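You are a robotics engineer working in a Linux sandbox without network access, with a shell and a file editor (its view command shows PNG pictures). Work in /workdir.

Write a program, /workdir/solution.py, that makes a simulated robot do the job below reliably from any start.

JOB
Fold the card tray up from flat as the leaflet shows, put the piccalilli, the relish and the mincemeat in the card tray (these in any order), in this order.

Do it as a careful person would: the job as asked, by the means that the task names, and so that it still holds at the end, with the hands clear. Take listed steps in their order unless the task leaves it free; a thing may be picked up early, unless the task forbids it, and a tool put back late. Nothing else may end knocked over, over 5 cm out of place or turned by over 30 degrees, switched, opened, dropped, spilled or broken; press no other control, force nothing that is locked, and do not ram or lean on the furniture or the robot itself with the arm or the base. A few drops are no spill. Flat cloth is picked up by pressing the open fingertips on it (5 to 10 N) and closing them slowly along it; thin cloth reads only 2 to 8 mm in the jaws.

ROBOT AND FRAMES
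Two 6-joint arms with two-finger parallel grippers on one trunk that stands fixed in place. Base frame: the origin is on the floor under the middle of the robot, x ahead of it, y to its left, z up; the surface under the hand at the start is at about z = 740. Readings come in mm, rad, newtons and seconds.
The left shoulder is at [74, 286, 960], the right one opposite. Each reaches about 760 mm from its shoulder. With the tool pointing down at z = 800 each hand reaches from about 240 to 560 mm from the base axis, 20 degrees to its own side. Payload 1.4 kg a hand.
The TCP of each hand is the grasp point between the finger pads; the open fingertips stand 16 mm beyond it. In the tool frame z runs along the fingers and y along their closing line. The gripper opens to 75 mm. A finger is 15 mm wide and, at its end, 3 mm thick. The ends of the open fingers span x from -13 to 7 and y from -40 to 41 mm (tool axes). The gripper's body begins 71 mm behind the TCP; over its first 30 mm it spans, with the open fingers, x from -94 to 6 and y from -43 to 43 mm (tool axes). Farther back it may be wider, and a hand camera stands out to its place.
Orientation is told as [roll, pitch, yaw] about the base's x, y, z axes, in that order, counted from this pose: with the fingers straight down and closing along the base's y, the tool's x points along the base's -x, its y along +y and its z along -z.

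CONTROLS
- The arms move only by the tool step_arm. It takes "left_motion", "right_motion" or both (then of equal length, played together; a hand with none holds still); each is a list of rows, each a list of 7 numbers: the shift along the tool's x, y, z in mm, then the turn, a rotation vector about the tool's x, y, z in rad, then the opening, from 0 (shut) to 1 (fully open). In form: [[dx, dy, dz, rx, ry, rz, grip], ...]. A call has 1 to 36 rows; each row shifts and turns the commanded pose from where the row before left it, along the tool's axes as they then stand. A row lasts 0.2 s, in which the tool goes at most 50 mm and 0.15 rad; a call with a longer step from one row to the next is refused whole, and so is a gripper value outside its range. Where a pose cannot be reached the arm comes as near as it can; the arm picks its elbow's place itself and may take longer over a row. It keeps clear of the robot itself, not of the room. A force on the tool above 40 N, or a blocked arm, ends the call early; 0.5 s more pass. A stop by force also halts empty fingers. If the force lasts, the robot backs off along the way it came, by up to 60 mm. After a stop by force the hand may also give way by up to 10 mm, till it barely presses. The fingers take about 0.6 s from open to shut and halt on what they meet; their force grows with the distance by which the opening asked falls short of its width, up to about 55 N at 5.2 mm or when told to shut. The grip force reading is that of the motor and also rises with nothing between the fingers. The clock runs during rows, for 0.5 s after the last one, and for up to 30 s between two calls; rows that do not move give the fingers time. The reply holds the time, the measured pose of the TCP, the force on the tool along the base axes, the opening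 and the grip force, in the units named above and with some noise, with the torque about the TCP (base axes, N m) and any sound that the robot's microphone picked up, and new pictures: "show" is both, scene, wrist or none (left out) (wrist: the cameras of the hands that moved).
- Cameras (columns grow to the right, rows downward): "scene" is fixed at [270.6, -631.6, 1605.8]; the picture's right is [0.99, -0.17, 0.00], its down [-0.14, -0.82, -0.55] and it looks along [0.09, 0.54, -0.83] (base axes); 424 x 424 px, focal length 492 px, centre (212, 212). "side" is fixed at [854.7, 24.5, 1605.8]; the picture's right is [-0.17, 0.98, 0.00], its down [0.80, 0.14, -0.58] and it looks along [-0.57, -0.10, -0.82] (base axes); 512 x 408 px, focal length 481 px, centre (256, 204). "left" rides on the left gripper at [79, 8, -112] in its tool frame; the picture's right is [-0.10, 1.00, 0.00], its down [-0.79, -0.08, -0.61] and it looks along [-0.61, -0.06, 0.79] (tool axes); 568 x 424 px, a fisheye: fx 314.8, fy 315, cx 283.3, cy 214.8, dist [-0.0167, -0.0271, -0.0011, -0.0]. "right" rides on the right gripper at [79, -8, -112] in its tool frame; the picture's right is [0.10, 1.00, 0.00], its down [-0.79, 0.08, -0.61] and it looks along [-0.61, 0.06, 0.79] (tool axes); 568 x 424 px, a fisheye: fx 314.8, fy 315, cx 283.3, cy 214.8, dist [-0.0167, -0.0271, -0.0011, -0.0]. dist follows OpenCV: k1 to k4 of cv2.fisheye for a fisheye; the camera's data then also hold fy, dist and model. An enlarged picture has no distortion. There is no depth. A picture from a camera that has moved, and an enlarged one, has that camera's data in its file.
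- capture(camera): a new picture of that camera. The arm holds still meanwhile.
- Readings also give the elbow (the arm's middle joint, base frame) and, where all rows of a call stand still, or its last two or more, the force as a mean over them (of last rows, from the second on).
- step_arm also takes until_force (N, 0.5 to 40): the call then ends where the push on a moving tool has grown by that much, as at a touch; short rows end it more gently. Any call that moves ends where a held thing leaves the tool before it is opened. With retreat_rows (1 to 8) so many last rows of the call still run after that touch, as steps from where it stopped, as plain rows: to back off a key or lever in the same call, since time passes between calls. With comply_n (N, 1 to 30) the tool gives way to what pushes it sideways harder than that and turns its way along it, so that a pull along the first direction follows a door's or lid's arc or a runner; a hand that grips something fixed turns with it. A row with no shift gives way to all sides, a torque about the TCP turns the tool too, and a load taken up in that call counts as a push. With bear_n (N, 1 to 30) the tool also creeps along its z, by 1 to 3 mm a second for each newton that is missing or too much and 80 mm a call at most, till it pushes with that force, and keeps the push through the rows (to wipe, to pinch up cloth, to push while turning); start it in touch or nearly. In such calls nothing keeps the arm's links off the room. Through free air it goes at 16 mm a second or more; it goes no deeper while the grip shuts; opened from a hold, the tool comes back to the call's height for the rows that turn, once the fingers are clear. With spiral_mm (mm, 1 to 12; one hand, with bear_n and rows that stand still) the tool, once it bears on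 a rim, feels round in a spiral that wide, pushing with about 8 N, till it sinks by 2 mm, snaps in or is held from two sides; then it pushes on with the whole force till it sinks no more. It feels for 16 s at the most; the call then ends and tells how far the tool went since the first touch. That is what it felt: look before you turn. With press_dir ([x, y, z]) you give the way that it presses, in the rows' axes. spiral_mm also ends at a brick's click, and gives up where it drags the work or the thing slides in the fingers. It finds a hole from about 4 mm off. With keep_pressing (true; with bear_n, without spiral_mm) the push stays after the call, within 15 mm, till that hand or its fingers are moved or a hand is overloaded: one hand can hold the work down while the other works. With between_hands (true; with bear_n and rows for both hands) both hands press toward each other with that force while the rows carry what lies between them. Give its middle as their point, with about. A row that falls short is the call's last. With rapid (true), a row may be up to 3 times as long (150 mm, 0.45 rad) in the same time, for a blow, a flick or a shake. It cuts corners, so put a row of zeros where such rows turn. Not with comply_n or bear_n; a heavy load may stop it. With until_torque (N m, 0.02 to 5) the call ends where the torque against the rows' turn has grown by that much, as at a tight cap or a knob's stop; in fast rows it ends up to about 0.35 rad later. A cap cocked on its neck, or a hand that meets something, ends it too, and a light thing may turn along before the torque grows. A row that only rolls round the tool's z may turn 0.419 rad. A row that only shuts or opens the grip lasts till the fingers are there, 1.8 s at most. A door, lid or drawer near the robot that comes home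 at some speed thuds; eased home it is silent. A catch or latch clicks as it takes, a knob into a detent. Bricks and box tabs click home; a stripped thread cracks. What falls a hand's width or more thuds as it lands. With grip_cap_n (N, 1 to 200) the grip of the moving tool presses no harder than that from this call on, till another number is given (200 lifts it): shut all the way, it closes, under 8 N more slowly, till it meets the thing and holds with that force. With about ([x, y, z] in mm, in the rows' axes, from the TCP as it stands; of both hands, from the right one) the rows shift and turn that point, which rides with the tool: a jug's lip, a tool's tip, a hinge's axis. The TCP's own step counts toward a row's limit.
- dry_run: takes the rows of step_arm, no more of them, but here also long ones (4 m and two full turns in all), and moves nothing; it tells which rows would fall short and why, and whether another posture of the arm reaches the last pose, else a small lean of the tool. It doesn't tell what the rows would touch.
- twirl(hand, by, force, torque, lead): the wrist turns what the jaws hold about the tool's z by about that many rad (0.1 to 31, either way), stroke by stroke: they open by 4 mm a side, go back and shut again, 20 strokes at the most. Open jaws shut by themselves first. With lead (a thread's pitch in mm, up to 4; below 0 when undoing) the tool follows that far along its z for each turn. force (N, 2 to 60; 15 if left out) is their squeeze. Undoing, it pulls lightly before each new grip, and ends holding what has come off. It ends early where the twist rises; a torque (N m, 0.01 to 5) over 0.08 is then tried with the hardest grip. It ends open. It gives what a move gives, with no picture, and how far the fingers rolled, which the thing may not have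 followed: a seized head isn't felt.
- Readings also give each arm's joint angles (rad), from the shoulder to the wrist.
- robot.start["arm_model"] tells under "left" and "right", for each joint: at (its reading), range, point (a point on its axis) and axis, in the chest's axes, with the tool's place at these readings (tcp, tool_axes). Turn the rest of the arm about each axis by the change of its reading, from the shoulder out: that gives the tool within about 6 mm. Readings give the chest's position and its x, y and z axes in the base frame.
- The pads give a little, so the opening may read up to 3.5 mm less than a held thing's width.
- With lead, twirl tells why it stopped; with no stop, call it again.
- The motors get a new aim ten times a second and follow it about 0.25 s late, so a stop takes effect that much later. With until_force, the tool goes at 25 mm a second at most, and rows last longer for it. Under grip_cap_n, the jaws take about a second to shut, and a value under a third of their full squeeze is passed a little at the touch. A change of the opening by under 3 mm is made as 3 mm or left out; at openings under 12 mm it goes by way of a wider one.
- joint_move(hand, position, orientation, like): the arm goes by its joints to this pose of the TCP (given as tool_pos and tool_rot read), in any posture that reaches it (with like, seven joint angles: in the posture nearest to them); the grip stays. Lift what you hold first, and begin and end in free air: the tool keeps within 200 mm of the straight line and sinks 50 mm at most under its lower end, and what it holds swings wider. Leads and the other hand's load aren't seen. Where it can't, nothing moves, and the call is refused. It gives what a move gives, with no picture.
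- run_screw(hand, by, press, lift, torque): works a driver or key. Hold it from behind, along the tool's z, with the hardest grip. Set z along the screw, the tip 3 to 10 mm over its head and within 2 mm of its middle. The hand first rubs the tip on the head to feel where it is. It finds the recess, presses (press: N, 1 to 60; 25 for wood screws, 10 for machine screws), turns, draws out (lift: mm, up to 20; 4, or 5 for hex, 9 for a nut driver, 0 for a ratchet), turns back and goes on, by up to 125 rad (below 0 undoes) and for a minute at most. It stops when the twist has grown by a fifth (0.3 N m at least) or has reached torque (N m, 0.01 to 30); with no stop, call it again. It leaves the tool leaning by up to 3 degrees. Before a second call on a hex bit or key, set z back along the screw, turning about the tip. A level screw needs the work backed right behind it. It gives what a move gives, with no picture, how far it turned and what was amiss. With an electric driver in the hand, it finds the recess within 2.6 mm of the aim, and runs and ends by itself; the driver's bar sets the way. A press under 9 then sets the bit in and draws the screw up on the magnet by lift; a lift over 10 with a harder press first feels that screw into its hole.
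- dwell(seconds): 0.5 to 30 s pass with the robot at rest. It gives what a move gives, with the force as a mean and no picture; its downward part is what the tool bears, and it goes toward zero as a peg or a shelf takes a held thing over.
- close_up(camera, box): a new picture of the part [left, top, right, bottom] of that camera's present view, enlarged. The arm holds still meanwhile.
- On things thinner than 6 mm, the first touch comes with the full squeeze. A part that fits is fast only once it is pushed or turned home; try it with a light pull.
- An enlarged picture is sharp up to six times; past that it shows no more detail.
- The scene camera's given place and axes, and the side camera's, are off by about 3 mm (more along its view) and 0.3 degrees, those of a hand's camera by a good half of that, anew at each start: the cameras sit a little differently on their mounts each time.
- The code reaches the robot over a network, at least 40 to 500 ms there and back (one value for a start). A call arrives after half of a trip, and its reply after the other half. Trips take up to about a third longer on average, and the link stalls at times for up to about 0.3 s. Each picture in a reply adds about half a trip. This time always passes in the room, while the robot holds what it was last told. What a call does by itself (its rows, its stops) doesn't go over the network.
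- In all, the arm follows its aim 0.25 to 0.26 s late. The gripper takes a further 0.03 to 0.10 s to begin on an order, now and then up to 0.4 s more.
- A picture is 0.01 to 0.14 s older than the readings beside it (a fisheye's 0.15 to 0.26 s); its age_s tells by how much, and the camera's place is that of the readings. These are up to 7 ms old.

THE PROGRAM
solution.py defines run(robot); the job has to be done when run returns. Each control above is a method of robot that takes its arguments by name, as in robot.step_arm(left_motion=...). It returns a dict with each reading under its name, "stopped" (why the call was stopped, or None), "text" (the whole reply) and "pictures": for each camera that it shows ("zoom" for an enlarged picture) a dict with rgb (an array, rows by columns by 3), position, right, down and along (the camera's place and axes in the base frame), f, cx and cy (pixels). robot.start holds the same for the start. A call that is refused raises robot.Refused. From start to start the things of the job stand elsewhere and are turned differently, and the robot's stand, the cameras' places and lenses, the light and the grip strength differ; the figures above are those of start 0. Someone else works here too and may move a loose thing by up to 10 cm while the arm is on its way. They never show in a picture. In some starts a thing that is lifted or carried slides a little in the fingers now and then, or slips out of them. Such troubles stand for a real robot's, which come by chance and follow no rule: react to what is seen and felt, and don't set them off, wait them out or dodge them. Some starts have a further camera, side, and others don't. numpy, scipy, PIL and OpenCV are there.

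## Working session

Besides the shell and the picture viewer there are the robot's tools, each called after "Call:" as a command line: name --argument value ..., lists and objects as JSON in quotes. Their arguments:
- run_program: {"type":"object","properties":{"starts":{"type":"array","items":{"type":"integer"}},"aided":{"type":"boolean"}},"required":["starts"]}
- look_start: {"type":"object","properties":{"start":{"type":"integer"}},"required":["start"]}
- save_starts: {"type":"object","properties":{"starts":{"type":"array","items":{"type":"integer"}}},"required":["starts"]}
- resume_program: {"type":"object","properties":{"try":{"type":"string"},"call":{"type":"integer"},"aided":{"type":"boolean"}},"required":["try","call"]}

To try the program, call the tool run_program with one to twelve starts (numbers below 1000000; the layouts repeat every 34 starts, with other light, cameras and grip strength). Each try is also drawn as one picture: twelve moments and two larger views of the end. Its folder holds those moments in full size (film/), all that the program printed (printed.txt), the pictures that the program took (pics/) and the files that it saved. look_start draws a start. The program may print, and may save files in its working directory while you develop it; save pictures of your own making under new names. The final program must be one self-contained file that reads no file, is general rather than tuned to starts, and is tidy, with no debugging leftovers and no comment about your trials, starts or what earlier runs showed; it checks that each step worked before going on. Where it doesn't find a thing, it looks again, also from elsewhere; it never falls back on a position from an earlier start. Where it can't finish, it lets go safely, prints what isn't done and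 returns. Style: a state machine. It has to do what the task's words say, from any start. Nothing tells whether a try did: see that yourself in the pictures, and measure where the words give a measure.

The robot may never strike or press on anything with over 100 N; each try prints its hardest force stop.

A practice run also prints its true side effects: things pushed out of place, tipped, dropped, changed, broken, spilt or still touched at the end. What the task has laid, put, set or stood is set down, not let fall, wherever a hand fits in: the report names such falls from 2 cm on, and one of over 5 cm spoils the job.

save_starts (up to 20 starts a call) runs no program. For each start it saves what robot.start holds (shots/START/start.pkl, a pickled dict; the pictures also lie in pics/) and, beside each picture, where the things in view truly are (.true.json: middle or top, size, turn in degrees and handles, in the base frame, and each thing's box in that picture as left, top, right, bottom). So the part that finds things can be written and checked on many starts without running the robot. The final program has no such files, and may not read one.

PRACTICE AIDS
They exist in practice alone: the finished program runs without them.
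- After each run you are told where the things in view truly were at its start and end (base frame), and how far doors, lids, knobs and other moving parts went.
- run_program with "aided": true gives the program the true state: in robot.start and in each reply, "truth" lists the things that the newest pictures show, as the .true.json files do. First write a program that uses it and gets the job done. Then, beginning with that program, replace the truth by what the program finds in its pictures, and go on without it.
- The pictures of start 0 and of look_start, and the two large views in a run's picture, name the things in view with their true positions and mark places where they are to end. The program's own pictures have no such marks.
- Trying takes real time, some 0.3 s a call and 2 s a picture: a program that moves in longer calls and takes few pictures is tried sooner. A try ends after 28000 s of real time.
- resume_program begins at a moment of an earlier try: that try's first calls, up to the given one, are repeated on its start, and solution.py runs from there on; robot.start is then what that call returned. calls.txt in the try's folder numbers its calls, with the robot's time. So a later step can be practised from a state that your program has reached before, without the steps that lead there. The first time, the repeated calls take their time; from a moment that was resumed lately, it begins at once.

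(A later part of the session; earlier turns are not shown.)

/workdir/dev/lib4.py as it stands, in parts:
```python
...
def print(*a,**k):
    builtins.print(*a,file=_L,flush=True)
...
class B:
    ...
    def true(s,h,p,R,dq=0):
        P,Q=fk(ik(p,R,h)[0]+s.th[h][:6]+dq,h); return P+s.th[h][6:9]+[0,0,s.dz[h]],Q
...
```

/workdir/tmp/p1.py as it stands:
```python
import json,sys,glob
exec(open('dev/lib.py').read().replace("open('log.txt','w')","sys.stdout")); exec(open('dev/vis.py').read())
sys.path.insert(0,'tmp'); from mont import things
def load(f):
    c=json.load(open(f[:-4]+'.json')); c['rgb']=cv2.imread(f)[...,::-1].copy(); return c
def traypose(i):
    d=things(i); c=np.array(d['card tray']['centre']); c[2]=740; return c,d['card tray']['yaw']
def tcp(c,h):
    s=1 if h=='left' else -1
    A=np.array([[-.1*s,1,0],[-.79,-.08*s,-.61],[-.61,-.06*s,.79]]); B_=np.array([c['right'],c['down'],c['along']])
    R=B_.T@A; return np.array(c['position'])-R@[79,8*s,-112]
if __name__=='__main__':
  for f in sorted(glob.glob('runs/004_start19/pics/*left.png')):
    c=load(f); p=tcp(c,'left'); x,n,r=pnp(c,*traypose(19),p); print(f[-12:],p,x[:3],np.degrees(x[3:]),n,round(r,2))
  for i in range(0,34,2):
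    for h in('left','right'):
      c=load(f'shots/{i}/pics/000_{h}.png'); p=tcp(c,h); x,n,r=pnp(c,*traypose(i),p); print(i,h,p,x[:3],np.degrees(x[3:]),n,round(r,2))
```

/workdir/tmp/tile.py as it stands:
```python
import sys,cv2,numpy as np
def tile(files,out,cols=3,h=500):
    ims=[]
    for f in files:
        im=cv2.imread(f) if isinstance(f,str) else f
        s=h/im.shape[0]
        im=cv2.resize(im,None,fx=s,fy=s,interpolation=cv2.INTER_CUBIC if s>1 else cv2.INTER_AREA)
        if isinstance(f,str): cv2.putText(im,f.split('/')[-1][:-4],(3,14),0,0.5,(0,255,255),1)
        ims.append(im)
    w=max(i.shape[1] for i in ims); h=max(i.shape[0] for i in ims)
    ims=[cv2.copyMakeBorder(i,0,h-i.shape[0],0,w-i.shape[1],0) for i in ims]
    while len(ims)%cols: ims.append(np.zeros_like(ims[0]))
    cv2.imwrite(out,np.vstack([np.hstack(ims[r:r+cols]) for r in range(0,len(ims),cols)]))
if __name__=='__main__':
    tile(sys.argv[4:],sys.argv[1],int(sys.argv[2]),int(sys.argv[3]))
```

```bash
cd /workdir; ls; wc -l dev/*.py
```

```text
dev
pics
runs
shots
solution.py
start0
tmp
    1 dev/cal16.py
    1 dev/cal2.py
   23 dev/e1.py
   18 dev/e10.py
   20 dev/e11.py
   18 dev/e12.py
   35 dev/e13.py
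   41 dev/e14.py
   43 dev/e15.py
   25 dev/e16.py
   44 dev/e17.py
   34 dev/e18.py
   37 dev/e19.py
   20 dev/e2.py
   17 dev/e3.py
   18 dev/e4.py
   19 dev/e5.py
   23 dev/e6.py
   23 dev/e7.py
   26 dev/e8.py
   11 dev/e9.py
  106 dev/lib.py
  123 dev/lib2.py
  146 dev/lib3.py
  155 dev/lib4.py
   45 dev/vis.py
 1072 total
```

```bash
cd /workdir; cat dev/lib4.py
```

```text
import numpy as np, cv2, pickle, builtins
from scipy.spatial.transform import Rotation as Rot
np.set_printoptions(precision=1,suppress=True,linewidth=170)
_L=open('log.txt','w')
def print(*a,**k):
    builtins.print(*a,file=_L,flush=True)
REC=[]
R0=np.diag([-1.,1.,-1.])
A=lambda *x:np.array(x,float)
def rv(v): return cv2.Rodrigues(np.array(v,float))[0]
def rx(d): return rv([np.radians(d),0,0])
def ry(d): return rv([0,np.radians(d),0])
def rz(d): return rv([0,0,np.radians(d)])
def logr(R): return Rot.from_matrix(R).as_rotvec()
def pose(r,h): return np.array(r[h+'_tool_pos'],float),Rot.from_euler('xyz',r[h+'_tool_rot']).as_matrix()@R0
SIDE={'left':1,'right':-1}
LO=np.array([-2.58,-1.536,0.035,-1.536,-1.536,-2.059]);HI=np.array([2.58,2.059,3.054,1.536,1.536,2.059])
FORE=np.hypot(60,245);BEND=np.arctan2(60,245)
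def fk(q,h):
    a,b,c=q[1],q[1]+q[2]-BEND,q[1]+q[2]+q[3]
    r=20+264*np.sin(a)+FORE*np.sin(b)+74*np.sin(c); z=960+264*np.cos(a)+FORE*np.cos(b)+74*np.cos(c)
    R=rv([0,0,q[0]])@rv([0,c,0])@rv([q[4],0,0])@rv([0,0,q[5]])
    return A(60+r*np.cos(q[0]),300*SIDE[h]+r*np.sin(q[0]),z)+R@[44,0,166.3],R
def ik(p,R,h):
    w=p-R@[44,0,166.3]-[60,300*SIDE[h],960]; q0=np.arctan2(w[1],w[0]); M=rv([0,0,-q0])@R
    q4=np.arcsin(np.clip(-M[1,2],-1,1)); c=np.arctan2(M[0,2],M[2,2])%(2*np.pi); q5=np.arctan2(M[1,0],M[1,1])
    r=np.hypot(w[0],w[1])-20-74*np.sin(c); z=w[2]-74*np.cos(c); d=np.hypot(r,z)
    e=np.arccos(np.clip((d*d-264**2-FORE**2)/(2*264*FORE),-1,1)); a=np.arctan2(r,z)-np.arctan2(FORE*np.sin(e),264+FORE*np.cos(e))
    q=A(q0,a,e+BEND,c-a-e-BEND,q4,q5)
    return q,min((q-LO).min(),(HI-q).min(),(264+FORE-d)/100)
def proj(P,c):
    q=(np.asarray(P,float)-np.array(c['position']))@np.array([c['right'],c['down'],c['along']]).T
    if c.get('model')=='fisheye':
        r=np.hypot(q[...,0],q[...,1])+1e-9; t=np.arctan2(r,q[...,2]); k=c['dist']
        d=t*(1+k[0]*t**2+k[1]*t**4+k[2]*t**6+k[3]*t**8)/r
        return np.stack([c['cx']+c['f']*q[...,0]*d,c['cy']+c['fy']*q[...,1]*d],-1)
    return np.stack([c['cx']+c['f']*q[...,0]/q[...,2],c['cy']+c['f']*q[...,1]/q[...,2]],-1)
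def mount(h):
    s=SIDE[h]
    return A(79,8*s,-112),Rot.from_matrix([[-0.0975*s,-0.7867,-0.6096],[0.9952,-0.077*s,-0.0597*s],[0,-0.6125,0.7904]]).as_matrix()

KQ=A(300,380,330,10,11,8)*1000
TIP=A(0,0,16); K2=A(1200,1200,1200,100,100,100)*1000; SIG=A(1.5,2,1.5,.15,.15,.1)*1000
def jac(q,h):
    p,R=fk(q,h); J=np.zeros((6,6))
    for i in range(6):
        p1,R1=fk(q+1e-5*np.eye(6)[i],h); J[:,i]=np.r_[p1-p,logr(R1@R.T)]/1e-5
    return J
class W:
    """waypoint: tool point `tip` at p (tray frame), orientation R, opening g mm, force F at tip, torque M (N mm)"""
    def __init__(s,p=None,R=None,g=None,n=1,tip=None,F=None,M=None): s.p,s.R,s.g,s.n,s.tip,s.F,s.M=p,R,g,n,tip,F,M
def hold(n=2,g=None): return W(n=n,g=g,F='keep')
class B:
    def __init__(s,robot,cal=None,dz=(0,0)):
        s.robot=robot; s.r=robot.start; res=s.r.get('t',1)>0
        if res: s.r=robot.dwell(seconds=.5)
        s.cmd={h:pose(s.r,h) for h in SIDE}; s.dz=dict(zip(SIDE,dz))
        s.g={h:min(75,s.r[h+'_width']) for h in SIDE}; s.truth={}; s.th=cal or {h:np.zeros(15) for h in SIDE}
        s.note(s.r); s.C=A(0,0,740); s.T=np.eye(3); s.cams=dict(robot.start.get('pictures') or {})
        s.goal={h:s.true(h,*s.cmd[h]) for h in SIDE}; s.load={h:np.zeros(6) for h in SIDE}; s.tip={h:TIP for h in SIDE}; s.bq={h:np.zeros(6) for h in SIDE}; s.bn={h:np.zeros(6) for h in SIDE}
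        if res:
            for c in('scene','side'): r=robot.capture(camera=c); s.note(r); s.cams.update(r['pictures'])
    def frame(s):
        t=s.truth['card tray']; s.C=A(*t['centre'][:2],740); s.T=rz(t['yaw']%180-90); s.flip=t['yaw']>0
    def note(s,r):
        if 'left_tool_pos' in r: s.r=r
        for x in r.get('truth') or []: s.truth[x['name']]=x
    def torque(s,h):
        q=ik(*pose(s.r,h),h)[0]; J=jac(q,h); return J,-J.T@np.r_[s.r[h+'_wrist_force'],1000*A(*s.r[h+'_wrist_torque'])]
    def force(s,h,tip=None):
        J,t=s.torque(h); r=pose(s.r,h)[1]@(s.tip[h] if tip is None else tip); G=J[:3].T+J[3:].T@np.cross(r,np.eye(3)).T
        return s.T.T@np.linalg.lstsq(G/SIG[:,None],t/SIG,rcond=None)[0]
    def true(s,h,p,R,dq=0):
        P,Q=fk(ik(p,R,h)[0]+s.th[h][:6]+dq,h); return P+s.th[h][6:9]+[0,0,s.dz[h]],Q
    def read(s,h,P,Q,w,bq=0):
        q,m=ik(P-s.th[h][6:9]-[0,0,s.dz[h]],Q,h); q=q-s.th[h][:6]+bq
        if w.any(): q=q+jac(q,h).T@w*(1/KQ+1/K2)
        m=min(m+.03,(q-LO).min(),(HI-q).min())
        if m<0.0: print('   LIMIT',h,P,np.degrees(q),round(m,2)); raise SystemExit
        return fk(q,h)
    def now(s,h,tip=TIP,goal=False):
        P,Q=s.goal[h] if goal else s.true(h,*pose(s.r,h),-s.torque(h)[1]/K2); return s.T.T@(P+Q@tip-s.C),s.T.T@Q
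    def rows(s,h,ways,step):
        p,R=s.cmd[h]; g=s.g[h]; out=[]; P,Q=s.goal[h]; w0=s.load[h]; b0=s.bq[h]
        for w in ways:
            keep=isinstance(w.F,str)
            tip=s.tip[h] if keep else TIP if w.tip is None else A(*w.tip); G=g if w.g is None else w.g; s.tip[h]=tip
            t0=P+Q@tip; t1=t0 if w.p is None else s.C+s.T@A(*w.p); Q1=Q if w.R is None else s.T@w.R; a=logr(Q.T@Q1)
            if keep: w1=w0
            else:
                F=np.zeros(3) if w.F is None else s.T@A(*w.F); w1=np.r_[F,np.cross(Q1@tip,F)+(0 if w.M is None else s.T@A(*w.M))]
            b1=s.bn[h] if w1.any() else np.zeros(6); e=s.read(h,t1-Q1@tip,Q1,w1,b1)
            n=int(max(w.n,np.ceil(np.linalg.norm(e[0]-p)/step),np.ceil(np.linalg.norm(t1-t0)/step),np.ceil(np.linalg.norm(logr(R.T@e[1]))/.11)))
            for k in range(1,n+1):
                Qk=Q@rv(a*k/n); Pk=t0+(t1-t0)*k/n-Qk@tip; wk=w0+(w1-w0)*k/n; p1,R1=s.read(h,Pk,Qk,wk,b0+(b1-b0)*k/n)
                out.append(([float(x) for x in(*(R.T@(p1-p)),*logr(R.T@R1),np.clip((g+(G-g)*k/n)/75,0,1))],(p1,R1),(Pk,Qk),wk)); p,R=p1,R1
            P,Q,g,w0,b0=Pk,Qk,G,w1,b1; s.bq[h]=b1; s.bn[h]=b1
        return out
    def go(s,left=None,right=None,step=30,tag='',**kw):
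        rows={h:s.rows(h,w,step) for h,w in(('left',left),('right',right)) if w}
        n=max(map(len,rows.values()))
        for h,v in rows.items(): v+=[([0,0,0,0,0,0,v[-1][0][6]],*v[-1][1:])]*(n-len(v))
        for i in range(0,n,36):
            r=s.robot.step_arm(**{h+'_motion':[x[0] for x in v[i:i+36]] for h,v in rows.items()},**kw); s.note(r)
            short='out of reach' in r['text']
            if r['stopped'] or short: break
        for h,v in rows.items():
            _,s.cmd[h],s.goal[h],s.load[h]=v[-1]; s.g[h]=v[-1][0][6]*75
            p,R=s.now(h,s.tip[h]); c,Q=s.now(h,s.tip[h],True)
            if tag or r['stopped']: print(tag,h[0],'p',p,'e',p-c,'ea',np.degrees(logr(R@Q.T)),'F',s.force(h),'w',r[h+'_width'],'gf',r[h+'_grip_force'],(r['stopped'] or '')[:60])
            if r['stopped'] or short: s.cmd[h]=pose(r,h); s.goal[h]=s.true(h,*s.cmd[h]); s.load[h]=np.zeros(6); s.bq[h]=s.bn[h]=np.zeros(6)
        x=[l[:150] for l in r['text'].split('\n') if not l.startswith(('stops so','t:','left_','right_','chest','left joints','right joints','stopped'))]
        if x: print('  TEXT',x)
        if short: raise SystemExit
        return r
    def fix(s,h,gain=.8):
        P,Q=s.goal[h]; qg=ik(P-s.th[h][6:9]-[0,0,s.dz[h]],Q,h)[0]-s.th[h][:6]; e=qg-ik(*pose(s.r,h),h)[0]+s.torque(h)[1]/K2
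        e[:3]=0; e=np.sign(e)*np.maximum(abs(e)-.005,0); s.bn[h]=np.clip(s.bq[h]+gain*e,-.25,.25)
    def touch(s,P,z=3):
        '''P: {hand:(X,Y,R)}'''
        s.go(**{h:[W((X,Y,z+50),R,0),W((X,Y,z+10),n=2),W((X,Y,z),n=5,F=(0,0,-20)),hold()] for h,(X,Y,R) in P.items()})
        for h in P:
            F=s.r[h+'_wrist_force'][2]; zz=s.now(h)[0][2]; d=z-zz; s.dz[h]+=d; print('touch',h,'z',round(zz,1),'F',F,'dz',round(s.dz[h],1))
            s.goal[h]=(s.goal[h][0]+[0,0,d],s.goal[h][1])
    def state(s,tag=''):
        t=s.truth['card tray']; f={'f':'b','b':'f','l':'r','r':'l'} if s.flip else {}
        print('  ==',tag,' '.join(''.join(f.get(w[0],w[0]) for w in n.split()[2:])+'='+str(round(x['now'])) for n,x in sorted(s.truth.items()) if 'now' in x and abs(x['now'])>.5),np.round(s.T.T@(t['centre']-s.C)),t['yaw'],t['tilt'])
    def see(s,cam,tag=''):
        r=s.robot.capture(camera=cam); s.note(r); s.state(tag); return r
    def zoom(s,cam='side',at=(0,0,20),half=230,tag=''):
        c=s.cams[cam]; P=s.C+s.T@A(*at); m=proj(P,c); w=half*c['f']/np.linalg.norm(P-c['position']); H,W=c['rgb'].shape[:2]
        r=s.robot.close_up(camera=cam,box=[int(max(0,m[0]-w)),int(max(0,m[1]-w)),int(min(W,m[0]+w)),int(min(H,m[1]+w))]); s.note(r); s.state(tag)
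        return r
def cs(a): return np.cos(np.radians(a)),np.sin(np.radians(a))
def ang(b,n):
    if b.flip: n=' '.join({'front':'back','back':'front','left':'right','right':'left'}.get(w,w) for w in n.split())
    return b.truth['card tray '+n]['now']

def drag(b,x,y,yaw=90,half=95):
    for it in range(3):
        b.frame(); D=b.T.T@(A(x,y,740)-b.C); dy=yaw-90-np.degrees(logr(b.T)[2])
        if np.linalg.norm(D)<9 and abs(dy)<3: break
        p0={h:A(-25,half*s,3) for h,s in SIDE.items()}; p1={h:D+rz(dy)@p0[h] for h in SIDE}; R=b.T.T@R0
        if it==0: b.touch({h:(*p0[h][:2],R) for h in SIDE})
        else: b.go(**{h:[W(p0[h]+[0,0,50],R,0),W(p0[h]+[0,0,7],n=2),W(p0[h],n=3,F=(0,0,-10))] for h in SIDE})
        u={h:(p1[h]-p0[h])/np.linalg.norm(p1[h]-p0[h]) for h in SIDE}
        at=lambda h,n:W(p1[h],rz(dy)@R,n=n,F=4.5*u[h]+[0,0,-10])
        b.go(**{h:[W(p0[h],n=3,F=4*u[h]+[0,0,-10]),at(h,10),hold()] for h in SIDE},tag='dr')
        for h in SIDE: b.fix(h,1)
        b.go(**{h:[at(h,4),hold()] for h in SIDE},tag='dr')
        b.go(**{h:[W(n=3),W(p1[h]+[0,0,70],n=3)] for h in SIDE})
        b.see('right','dragged')
    b.frame()
NAME={1:'back wall',-1:'front wall'}
def Mw(a,a0=0,k=11): return k*max(0,min(a-a0,a-.65*max(0,a-15.5)))
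```

```bash
cd /workdir; cat dev/e17.py; echo ------; cat dev/e18.py; echo -----; cat dev/e19.py; echo ----; cat dev/e7.py; cat tmp/show.sh
```

```text
EE=lambda a:48.5*A(*cs(a))+3*A(cs(a)[1],-cs(a)[0])
def GG(b,f,hands=SIDE,**k): return b.go(**{h:f(h,SIDE[h]) for h in hands},**k)
def rnd(b,sg,cap=8,P=18,lean=6,YY=100,phs=(0,4,8,12,17,22,28,33)):
    b.frame(); a0=ang(b,NAME[sg]); xi=56.5+EE(a0)[0]+3-75
    RB={h:rx(-lean*s)@rz(-90*s)@R0 for h,s in SIDE.items()}; wd=lambda h:min(75,b.r[h+'_width']); zc={h:0 for h in SIDE}
    def at(h,s,ph,g,P,lift=0,n=4,z=0,w=None):
        w=wd(h) if w is None else w
        return W((sg*xi,YY*s,3+z+zc[h]+3*cs(max(ph,0))[1]),ry(-sg*ph)@RB[h],g,n,(7,-sg*s*w/2,16),(0,0,-P+lift),(0,-sg*lift*w,0))
    t=-3.5
    GG(b,lambda h,s:[at(h,s,t,75,0,n=1,z=60,w=75),at(h,s,t,75,0,z=6,n=3,w=75),at(h,s,t,75,P,-P/2,w=75),hold()])
    GG(b,lambda h,s:[hold(1,10),hold(7)],grip_cap_n=cap)
    for ph in phs:
        for h in SIDE: zc[h]+=np.clip((-b.force(h)[2]-P-(8 if ph==0 else -1))/6,-1,1)
        GG(b,lambda h,s:[at(h,s,ph,10,P,2,n=3),hold(1)]); b.note(b.robot.capture(camera='right')); a=ang(b,NAME[sg])
        print('ph',ph,'a',a,'w',wd('left'),wd('right'),'gf',b.r['left_grip_force'],b.r['right_grip_force'],b.force('left'),b.force('right'),np.round(b.T.T@(b.truth['card tray']['centre']-b.C)))
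        if max(wd('left'),wd('right'))<25: break
    ws={h:wd(h) for h in SIDE}
    if a>70:
        xi=54; GG(b,lambda h,s:[at(h,s,0,10,0,z=3)]); GG(b,lambda h,s:[hold(1,60),hold(3),at(h,s,0,60,0,z=70)])
    elif max(ws.values())<25:
        GG(b,lambda h,s:[at(h,s,0,10,0,z=30),at(h,s,0,75,0,z=60)])
    else:
        GG(b,lambda h,s:[at(h,s,ph*.4,10,P/2,n=4),at(h,s,ph*.4,10,0,z=1,n=2),hold(1,75),hold(3),at(h,s,0,75,0,z=60)])
    b.see('right','released')
def pinch(b,sg,h,Yw,top,cap=30,wait=0):
    s=SIDE[h]; b.frame(); a0=ang(b,NAME[sg]); RW=lambda a:ry(sg*(90-a))@rz(-90*s)@R0
    w=min(75,max(30,EE(a0)[0]+22)); G=lambda *x,**k:b.go(**{h:list(x)},**k)
    inn=lambda z,n,F=None:W((sg*(56.5-9+min(0,EE(a0)[0]-3)),Yw,z),RW(90),w,n,(1,-sg*s*w/2,16),F)
    G(inn(70,1),inn(12,3),inn(5,3),hold())
    G(W((sg*58,Yw,5),RW(90),0,10,None,(0,0,-6)),hold(5),grip_cap_n=cap,tag='shut'); b.see(h,'pinched')
    def at(a,k=1,g=0):
        r=np.interp(a,[90,140],[3,9]); c,n=cs(a); return W((sg*(56.5+r*c+1.5*n),Yw,3+r*n-1.5*c),RW(a),g,4,None,(0,0,-9*k),(0,-sg*Mw(a,a0)*k,0))
    G(at((90+top)/2),at(top),hold()); b.note(b.robot.capture(camera=h)); print('a',top,'->',ang(b,NAME[sg]),'e',b.now(h)[0]-b.now(h,TIP,True)[0],b.r[h+'_wrist_force'],b.r[h+'_wrist_torque'],b.r[h+'_width'],b.r[h+'_grip_force'],b.truth['card tray']['tilt'])
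    if wait: b.robot.dwell(seconds=wait)
    G(at(90,0),hold(1,40),hold(3),W((sg*58,Yw,70),RW(90),40,3)); b.see(h,'released')
def run(robot):
    b=B(robot,CAL,(3.1,3.4)); b.frame()
    GG(b,lambda h,s:[W((40,150*s,90),rx(-6*s)@rz(-90*s)@R0)])
    for cap in(14,20,14,10):
        if ang(b,'back wall')<40: rnd(b,1,cap if ang(b,'back wall')<10 else 8,P=19,phs=(0,4,6,8,11,15,20,25,29,33))
    b.go(left=[W((-40,250,150))])
    if ang(b,'back wall')>30:
        for top,wait in((115,0),(135,0),(135,25),(152,0)): pinch(b,1,'right',-70,top,wait=wait)
    b.zoom()
------
EE=lambda a:48.5*A(*cs(a))+3*A(cs(a)[1],-cs(a)[0])
class Pin:
    def __init__(k,b,sg,h,Y,lean): k.b,k.sg,k.h,k.s,k.Y=b,sg,h,SIDE[h],Y; k.R=rx(-lean*k.s)@rz(-90*k.s)@R0; k.zc=0; k.ph=0; k.P=19
    def w(k): return min(75,k.b.r[k.h+'_width'])
    def at(k,ph,g,P,lift=0,n=4,z=0,w=None):
        w=k.w() if w is None else w; sg=k.sg; k.ph=ph
        return W((sg*k.xi,k.Y,3+z+k.zc+3*cs(max(ph,0))[1]),ry(-sg*ph)@k.R,g,n,(7,-sg*k.s*w/2,16),(0,0,-P+lift),(0,-sg*lift*w,0))
    def down(k,a,z=60):
        k.xi=56.5+EE(a)[0]+4-75; t=-3.3 if a<10 else 0; k.zc=0
        return [k.at(t,75,0,n=2,z=z,w=75),k.at(t,75,0,z=5,n=2,w=75),k.at(t,75,k.P-2,-8 if a<10 else 0,w=75),hold()]
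    def go(k,ws,**kw): return k.b.go(**{k.h:ws},**kw)
    def grip(k,cap):
        k.go([hold(1,10),hold(7)],grip_cap_n=cap); k.xi=k.sg*k.b.now(k.h,A(7,-k.sg*k.s*k.w()/2,16))[0][0]
    def lift(k,ph): return [k.at(ph,10,k.P,3,n=4),hold(1)]
    def free(k):
        w=k.w(); k.go([hold(1,min(75,w+6)),hold(2)]); k.go([k.at(k.ph,min(75,w+6),0,z=5,n=3),hold(1,75),hold(2)])
def run(robot):
    b=B(robot,CAL,(3.1,3.4)); b.frame(); sg=1
    L=Pin(b,sg,'left',103,5); R=Pin(b,sg,'right',-103,20)
    def st(t):
        b.note(robot.capture(camera='right')); a=ang(b,NAME[sg]); print(t,'a',a,'ph',L.ph,R.ph,'w',L.w(),R.w(),'gf',b.r['left_grip_force'],b.r['right_grip_force'],b.force('left'),b.force('right'),np.round(b.T.T@(b.truth['card tray']['centre']-b.C)),b.truth['card tray']['yaw']); return a
    b.go(left=L.down(0),right=R.down(0)); L.grip(9); L.go(L.lift(1.5)); a=st('L')
    R.grip(10); st('Rg'); L.free(); st('Lf')
    for ph in(2,6,11): R.go(R.lift(ph)); a=st('R')
    A_,B_=L,R
    for it in range(3):
        if a<15: break
        A_.go(A_.down(a,8)); A_.grip(11); st('g'); B_.free(); st('f')
        for ph in(6,12,18):
            A_.go(A_.lift(ph)); a=st(A_.h)
            if A_.w()<20: break
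        if A_.w()<20: break
        A_,B_=B_,A_
    b.zoom()
-----
EE=lambda a:48.5*A(*cs(a))+3*A(cs(a)[1],-cs(a)[0])
class Pin:
    def __init__(k,b,sg,h,Y,lean): k.b,k.sg,k.h,k.s,k.Y=b,sg,h,SIDE[h],Y; k.R=rx(-lean*k.s)@rz(-90*k.s)@R0; k.zc=0; k.ph=0; k.P=19
    def w(k): return min(75,k.b.r[k.h+'_width'])
    def at(k,ph,g,P,lift=0,n=4,z=0,w=None):
        w=k.w() if w is None else w; sg=k.sg; k.ph=ph
        return W((sg*k.xi,k.Y,3+z+k.zc+3*cs(max(ph,0))[1]),ry(-sg*ph)@k.R,g,n,(7,-sg*k.s*w/2,16),(0,0,-P+lift),(0,-sg*lift*w,0))
    def down(k,a,z=60):
        k.xi=56.5+EE(a)[0]+4-75; t=-3.3 if a<10 else 0; k.zc=0
        return [k.at(t,75,0,n=2,z=z,w=75),k.at(t,75,0,z=5,n=2,w=75),k.at(t,75,k.P-2,-8 if a<10 else 0,w=75),hold()]
    def go(k,ws,**kw): return k.b.go(**{k.h:ws},**kw)
    def grip(k,cap):
        k.go([hold(1,10),hold(7)],grip_cap_n=cap); k.xi=k.sg*k.b.now(k.h,A(7,-k.sg*k.s*k.w()/2,16))[0][0]
    def lift(k,ph): return [k.at(ph,10,k.P,3,n=4),hold(1)]
    def free(k):
        w=k.w(); k.go([hold(1,min(75,w+6)),hold(2)]); k.go([k.at(k.ph,min(75,w+6),0,z=5,n=3),hold(1,75),hold(2)])

def run(robot):
    b=B(robot,CAL,(3.1,3.4)); b.frame(); sg=1
    b.go(left=[W((-40,250,150))]); h='right'; G=lambda *w,**k:b.go(right=list(w),**k)
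    for cap,ph,n in((12,20,4),(12,26,5)):
        b.frame(); R=Pin(b,sg,'right',-60,0); R.P=21; a0=ang(b,'back wall')
        R.go(R.down(a0)); R.grip(cap); w=R.w()
        R.go([R.at(ph,10,R.P,3,n=n),hold(1)]); w1=R.w(); b.note(robot.capture(camera=h)); a=ang(b,'back wall')
        print('fast',cap,ph,'a0',a0,'a',a,'w',w,w1,b.force(h))
        R.go([R.at(ph*.5,10,R.P/2),hold(1,75),hold(2),R.at(0,75,0,z=60)]); b.see(h,'rel')
    for cap,P,sgn in((5,12,1),(7,14,-1)):
        b.frame(); X=76*sgn; yi=-162-4+75; name='right %s ear'%('back' if sgn>0 else 'front')
        def at(ph,g,P,z=0,n=3,w=None):
            w=min(75,b.r['right_width']) if w is None else w
            return W((X,yi,3+z+3*cs(max(ph,0))[1]),rx(-ph)@R0,g,n,(1,w/2,16),(0,0,-P))
        G(at(-3.3,75,0,60,w=75),at(-3.3,75,0,5,w=75),at(-3.3,75,P,w=75),hold()); G(hold(1,10),hold(7),grip_cap_n=cap)
        yi=b.now(h,A(1,b.r['right_width']/2,16))[0][1]
        for ph in(2,6,10,15,20,26,32,38):
            G(at(ph,10,P),hold(1)); b.note(robot.capture(camera=h)); print('ear',ph,ang(b,name),b.r['right_width'],b.r['right_grip_force'],b.force(h))
            if b.r['right_width']<25: break
        G(hold(1,75),hold(3),at(10,75,0,70)); b.see(h,'rel')
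----
def run(robot):
    b=B(robot,CAL); b.frame(); b.dz={'left':6,'right':7.5}
    h='right'; RB=rz(90)@R0; Y=-20
    G=lambda *w,**k:b.go(**{h:list(w)},**k)
    def Z():
        b.note(robot.capture(camera=h)); return ang(b,'back wall')
    def st(ph):
        a=Z(); W=b.r[h+'_width']
        print('ph',ph,'wall',a,'lift',round(48.5*cs(a)[1],1),'tipz',round(b.now(h,(0,-W/2,16))[0][2],1),'in',b.now(h,(0,W/2,16))[0],'w',W,'gf',b.r[h+'_grip_force'],'Ty',b.r[h+'_wrist_torque'][1],'F',b.r[h+'_wrist_force'])
        return W
    b.go(left=[((-100,300,220),R0,0)],right=[((70,Y,120),RB,1)])
    for cap,press,t0 in((10,14,2.5),(16,18,2.5),(12,14,3.2)):
        b.frame(); RB=rz(90)@R0
        G(((70.5,Y,20),ry(t0)@RB,1,3),((70.5,Y,-press),None,1,6),(None,None,1,2),tag='touch'); st('t')
        G((None,None,.5,1),(None,None,.5,8),grip_cap_n=cap,tag='shut'); w=st('s')
        if w>56:
            i=b.now(h,(0,w/2,16))[0]; i[1]=Y; i[2]=1-press
            for ph in(-1.5,-.5,1,3,6,9,12,15,18,21,24,28,32):
                G((i,ry(-ph)@RB,.5,3,(0,w/2,16)),(None,None,None,2))
                W=st(ph)
                if W<42: break
                w=W
        G((None,None,1,4),((70.5,Y,40),RB,1,3)); print('after',Z())
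#!/bin/bash
# usage: show.sh [npics] [cols] [h]
d=$(ls -d /workdir/runs/* | tail -1); cd /workdir; echo $d
grep -v "^ [lr] p" $d/log.txt | cut -c1-170 | tail -${4:-70}; tail -5 $d/printed.txt
python3 tmp/tile.py tmp/a.png ${2:-4} ${3:-360} $(ls $d/pics/*.png | grep -v '/000_' | tail -${1:-12})
```

View /workdir/start0/pics/000_scene.png

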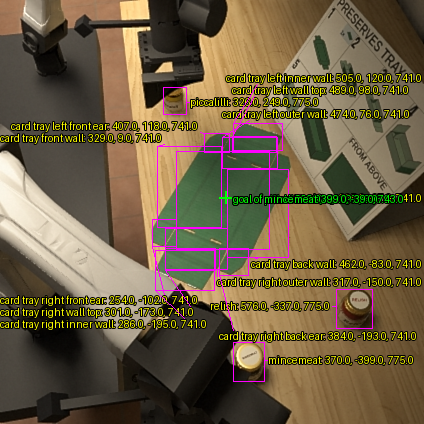

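View /workdir/start0/pics/000_side.png

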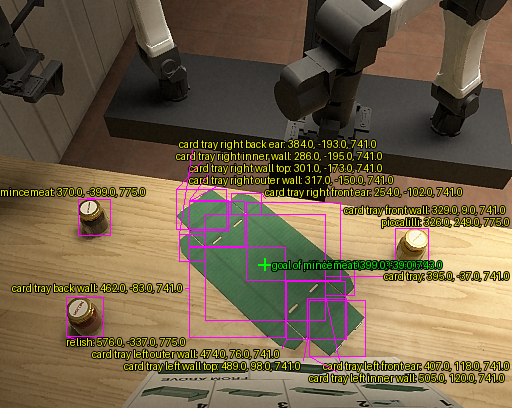

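```bash
cd /workdir; cat tmp/top.py; cat tmp/mont.py | head -30; python3 -c "
import json
t=json.load(open('shots/0/pics/000_side.true.json'))
for x in (t if isinstance(t,list) else t.get('things',t)): print(str(x)[:330])
" | head -12; ls tmp/*.png
```

```text
import sys
exec(open('tmp/p1.py').read().split("if __name__")[0])
from tile import tile
ims=[]
for i in range(34):
    s=pickle.load(open(f'shots/{i}/start.pkl','rb')); d=things(i)
    X,Y=np.meshgrid(np.arange(800,120,-3.),np.arange(560,-480,-3.),indexing='ij'); P=np.stack([X,Y,X*0+740],-1)
    best=None
    for n in('scene','side'):
        c=s['pictures'][n]; m=proj(P,c).astype(np.float32); o=cv2.remap(c['rgb'][...,::-1],m[...,0],m[...,1],cv2.INTER_LINEAR)
        f=o.astype(float); sc=ndi.gaussian_filter(f.max(2)-f.min(2),2)
        if best is None: best,bs=o,sc
        else: best=np.where((sc>bs)[...,None],o,best)
    best=np.ascontiguousarray(best)
    for x in(200,300,400,500,600): cv2.line(best,(0,(800-x)//3),(347,(800-x)//3),(255,0,0) if x==300 else (120,120,120))
    cv2.putText(best,str(i),(3,16),0,.6,(0,255,255),2); ims.append(best)
    if 'leaflet' in d: print(i,d['leaflet'])
tile(ims,'tmp/a.png',6,227)
import pickle,json,numpy as np,cv2,glob
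def things(i):
    d={}
    for f in glob.glob(f'shots/{i}/pics/*.true.json'):
        for t in json.load(open(f))['things']: d[t['name']]=t
    return d
if __name__=='__main__':
  ims=[]
  for i in range(34):
    s=pickle.load(open(f'shots/{i}/start.pkl','rb'))
    d=things(i)
    print(i,list(s['pictures']),[ (n[:10],d[n]['centre'],d[n]['size'],d[n]['yaw']) if n=='card tray' else (n[:3],d[n]['centre'][:2],d[n]['size'][1:]) for n in ['card tray','piccalilli','relish','mincemeat'] if n in d], [n for n in d if not n.startswith('card tray') and n not in ('piccalilli','relish','mincemeat')])
    im=s['pictures']['scene']['rgb'].copy()
    im=cv2.resize(im,(424,424))
    cv2.putText(im,str(i),(5,25),0,1,(255,255,0),2)
    ims.append(im)
  while len(ims)%12: ims.append(np.zeros_like(ims[0]))
  for k in range(3):
    m=np.vstack([np.hstack(ims[k*12+r*4:k*12+r*4+4]) for r in range(3)])
    cv2.imwrite(f'tmp/m{k}.png',m[...,::-1])
{'name': 'card tray', 'centre': [395.0, -37.0, 741.0], 'size': [226.0, 113.0, 3.0], 'yaw': -125.0, 'tilt': 0, 'foot_top_z': [740.0, 743.0], 'box': [205, 214, 325, 320]}
{'name': 'piccalilli', 'centre': [326.0, 249.0, 775.0], 'size': [52.0, 52.0, 70.0], 'yaw': -35.0, 'tilt': 0, 'foot_top_z': [740.0, 810.0], 'box': [395, 228, 428, 266]}
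{'name': 'card tray inside', 'top': [399.0, -39.0, 743.0], 'size': [182.0, 86.0], 'yaw': -125.0}
{'name': 'relish', 'centre': [576.0, -337.0, 775.0], 'size': [52.0, 52.0, 70.0], 'yaw': -11.0, 'tilt': 0, 'foot_top_z': [740.0, 810.0], 'box': [66, 297, 103, 336]}
{'name': 'mincemeat', 'centre': [370.0, -399.0, 775.0], 'size': [52.0, 52.0, 70.0], 'yaw': 15.0, 'tilt': 0, 'foot_top_z': [740.0, 810.0], 'box': [78, 199, 110, 235]}
{'name': 'card tray front wall', 'centre': [329.0, 9.0, 741.0], 'moves': 'turns', 'axis': [0.57, 0.82, 0.0], 'pivot': [349.0, -5.0, 741.0], 'now': -0.0, 'shut_open': [90.0, 0.0], 'box': [246, 202, 340, 280]}
{'name': 'card tray right front ear', 'centre': [254.0, -102.0, 741.0], 'handles': [[246.0, -121.0, 741.0]], 'moves': 'turns', 'axis': [-0.82, 0.57, 0.0], 'pivot': [266.0, -81.0, 741.0], 'now': 0.0, 'shut_open': [90.0, 0.0], 'box': [231, 193, 261, 214]}
{'name': 'card tray left front ear', 'centre': [407.0, 118.0, 741.0], 'handles': [[422.0, 133.0, 741.0]], 'moves': 'turns', 'axis': [0.82, -0.57, 0.0], 'pivot': [391.0, 99.0, 741.0], 'now': -0.0, 'shut_open': [90.0, 0.0], 'box': [325, 266, 354, 295]}
{'name': 'card tray right outer wall', 'centre': [317.0, -150.0, 741.0], 'moves': 'turns', 'axis': [-0.82, 0.57, 0.0], 'pivot': [331.0, -130.0, 741.0], 'now': 0.0, 'shut_open': [90.0, 0.0], 'box': [189, 201, 244, 246]}
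{'name': 'card tray left outer wall', 'centre': [474.0, 76.0, 741.0], 'moves': 'turns', 'axis': [0.82, -0.57, 0.0], 'pivot': [460.0, 56.0, 741.0], 'now': 0.0, 'shut_open': [90.0, 0.0], 'box': [286, 281, 345, 339]}
{'name': 'card tray right wall top', 'centre': [301.0, -173.0, 741.0], 'moves': 'turns', 'axis': [-0.82, 0.57, 0.0], 'pivot': [304.0, -170.0, 741.0], 'now': -0.0, 'shut_open': [90.0, 0.0], 'box': [189, 200, 228, 231]}
{'name': 'card tray left wall top', 'centre': [489.0, 98.0, 741.0], 'moves': 'turns', 'axis': [0.82, -0.57, 0.0], 'pivot': [487.0, 95.0, 741.0], 'now': -0.0, 'shut_open': [90.0, 0.0], 'box': [307, 298, 346, 339]}
tmp/a.png
tmp/m0.png
tmp/m1.png
tmp/m2.png
```

```bash
cd /workdir; PYTHONPATH=tmp python3 tmp/top.py; python3 -c "
import mujoco" 2>&1 | tail -1; pip list 2>/dev/null | head -40 | tr '\n' ';' | tr -s ' '
```

```text
Traceback (most recent call last):
  File "/workdir/tmp/top.py", line 2, in <module>
    exec(open('tmp/p1.py').read().split("if __name__")[0])
    ~~~~^^^^^^^^^^^^^^^^^^^^^^^^^^^^^^^^^^^^^^^^^^^^^^^^^^
  File "<string>", line 2, in <module>
  File "<string>", line 1, in <module>
ModuleNotFoundError: No module named 'cv2'
```

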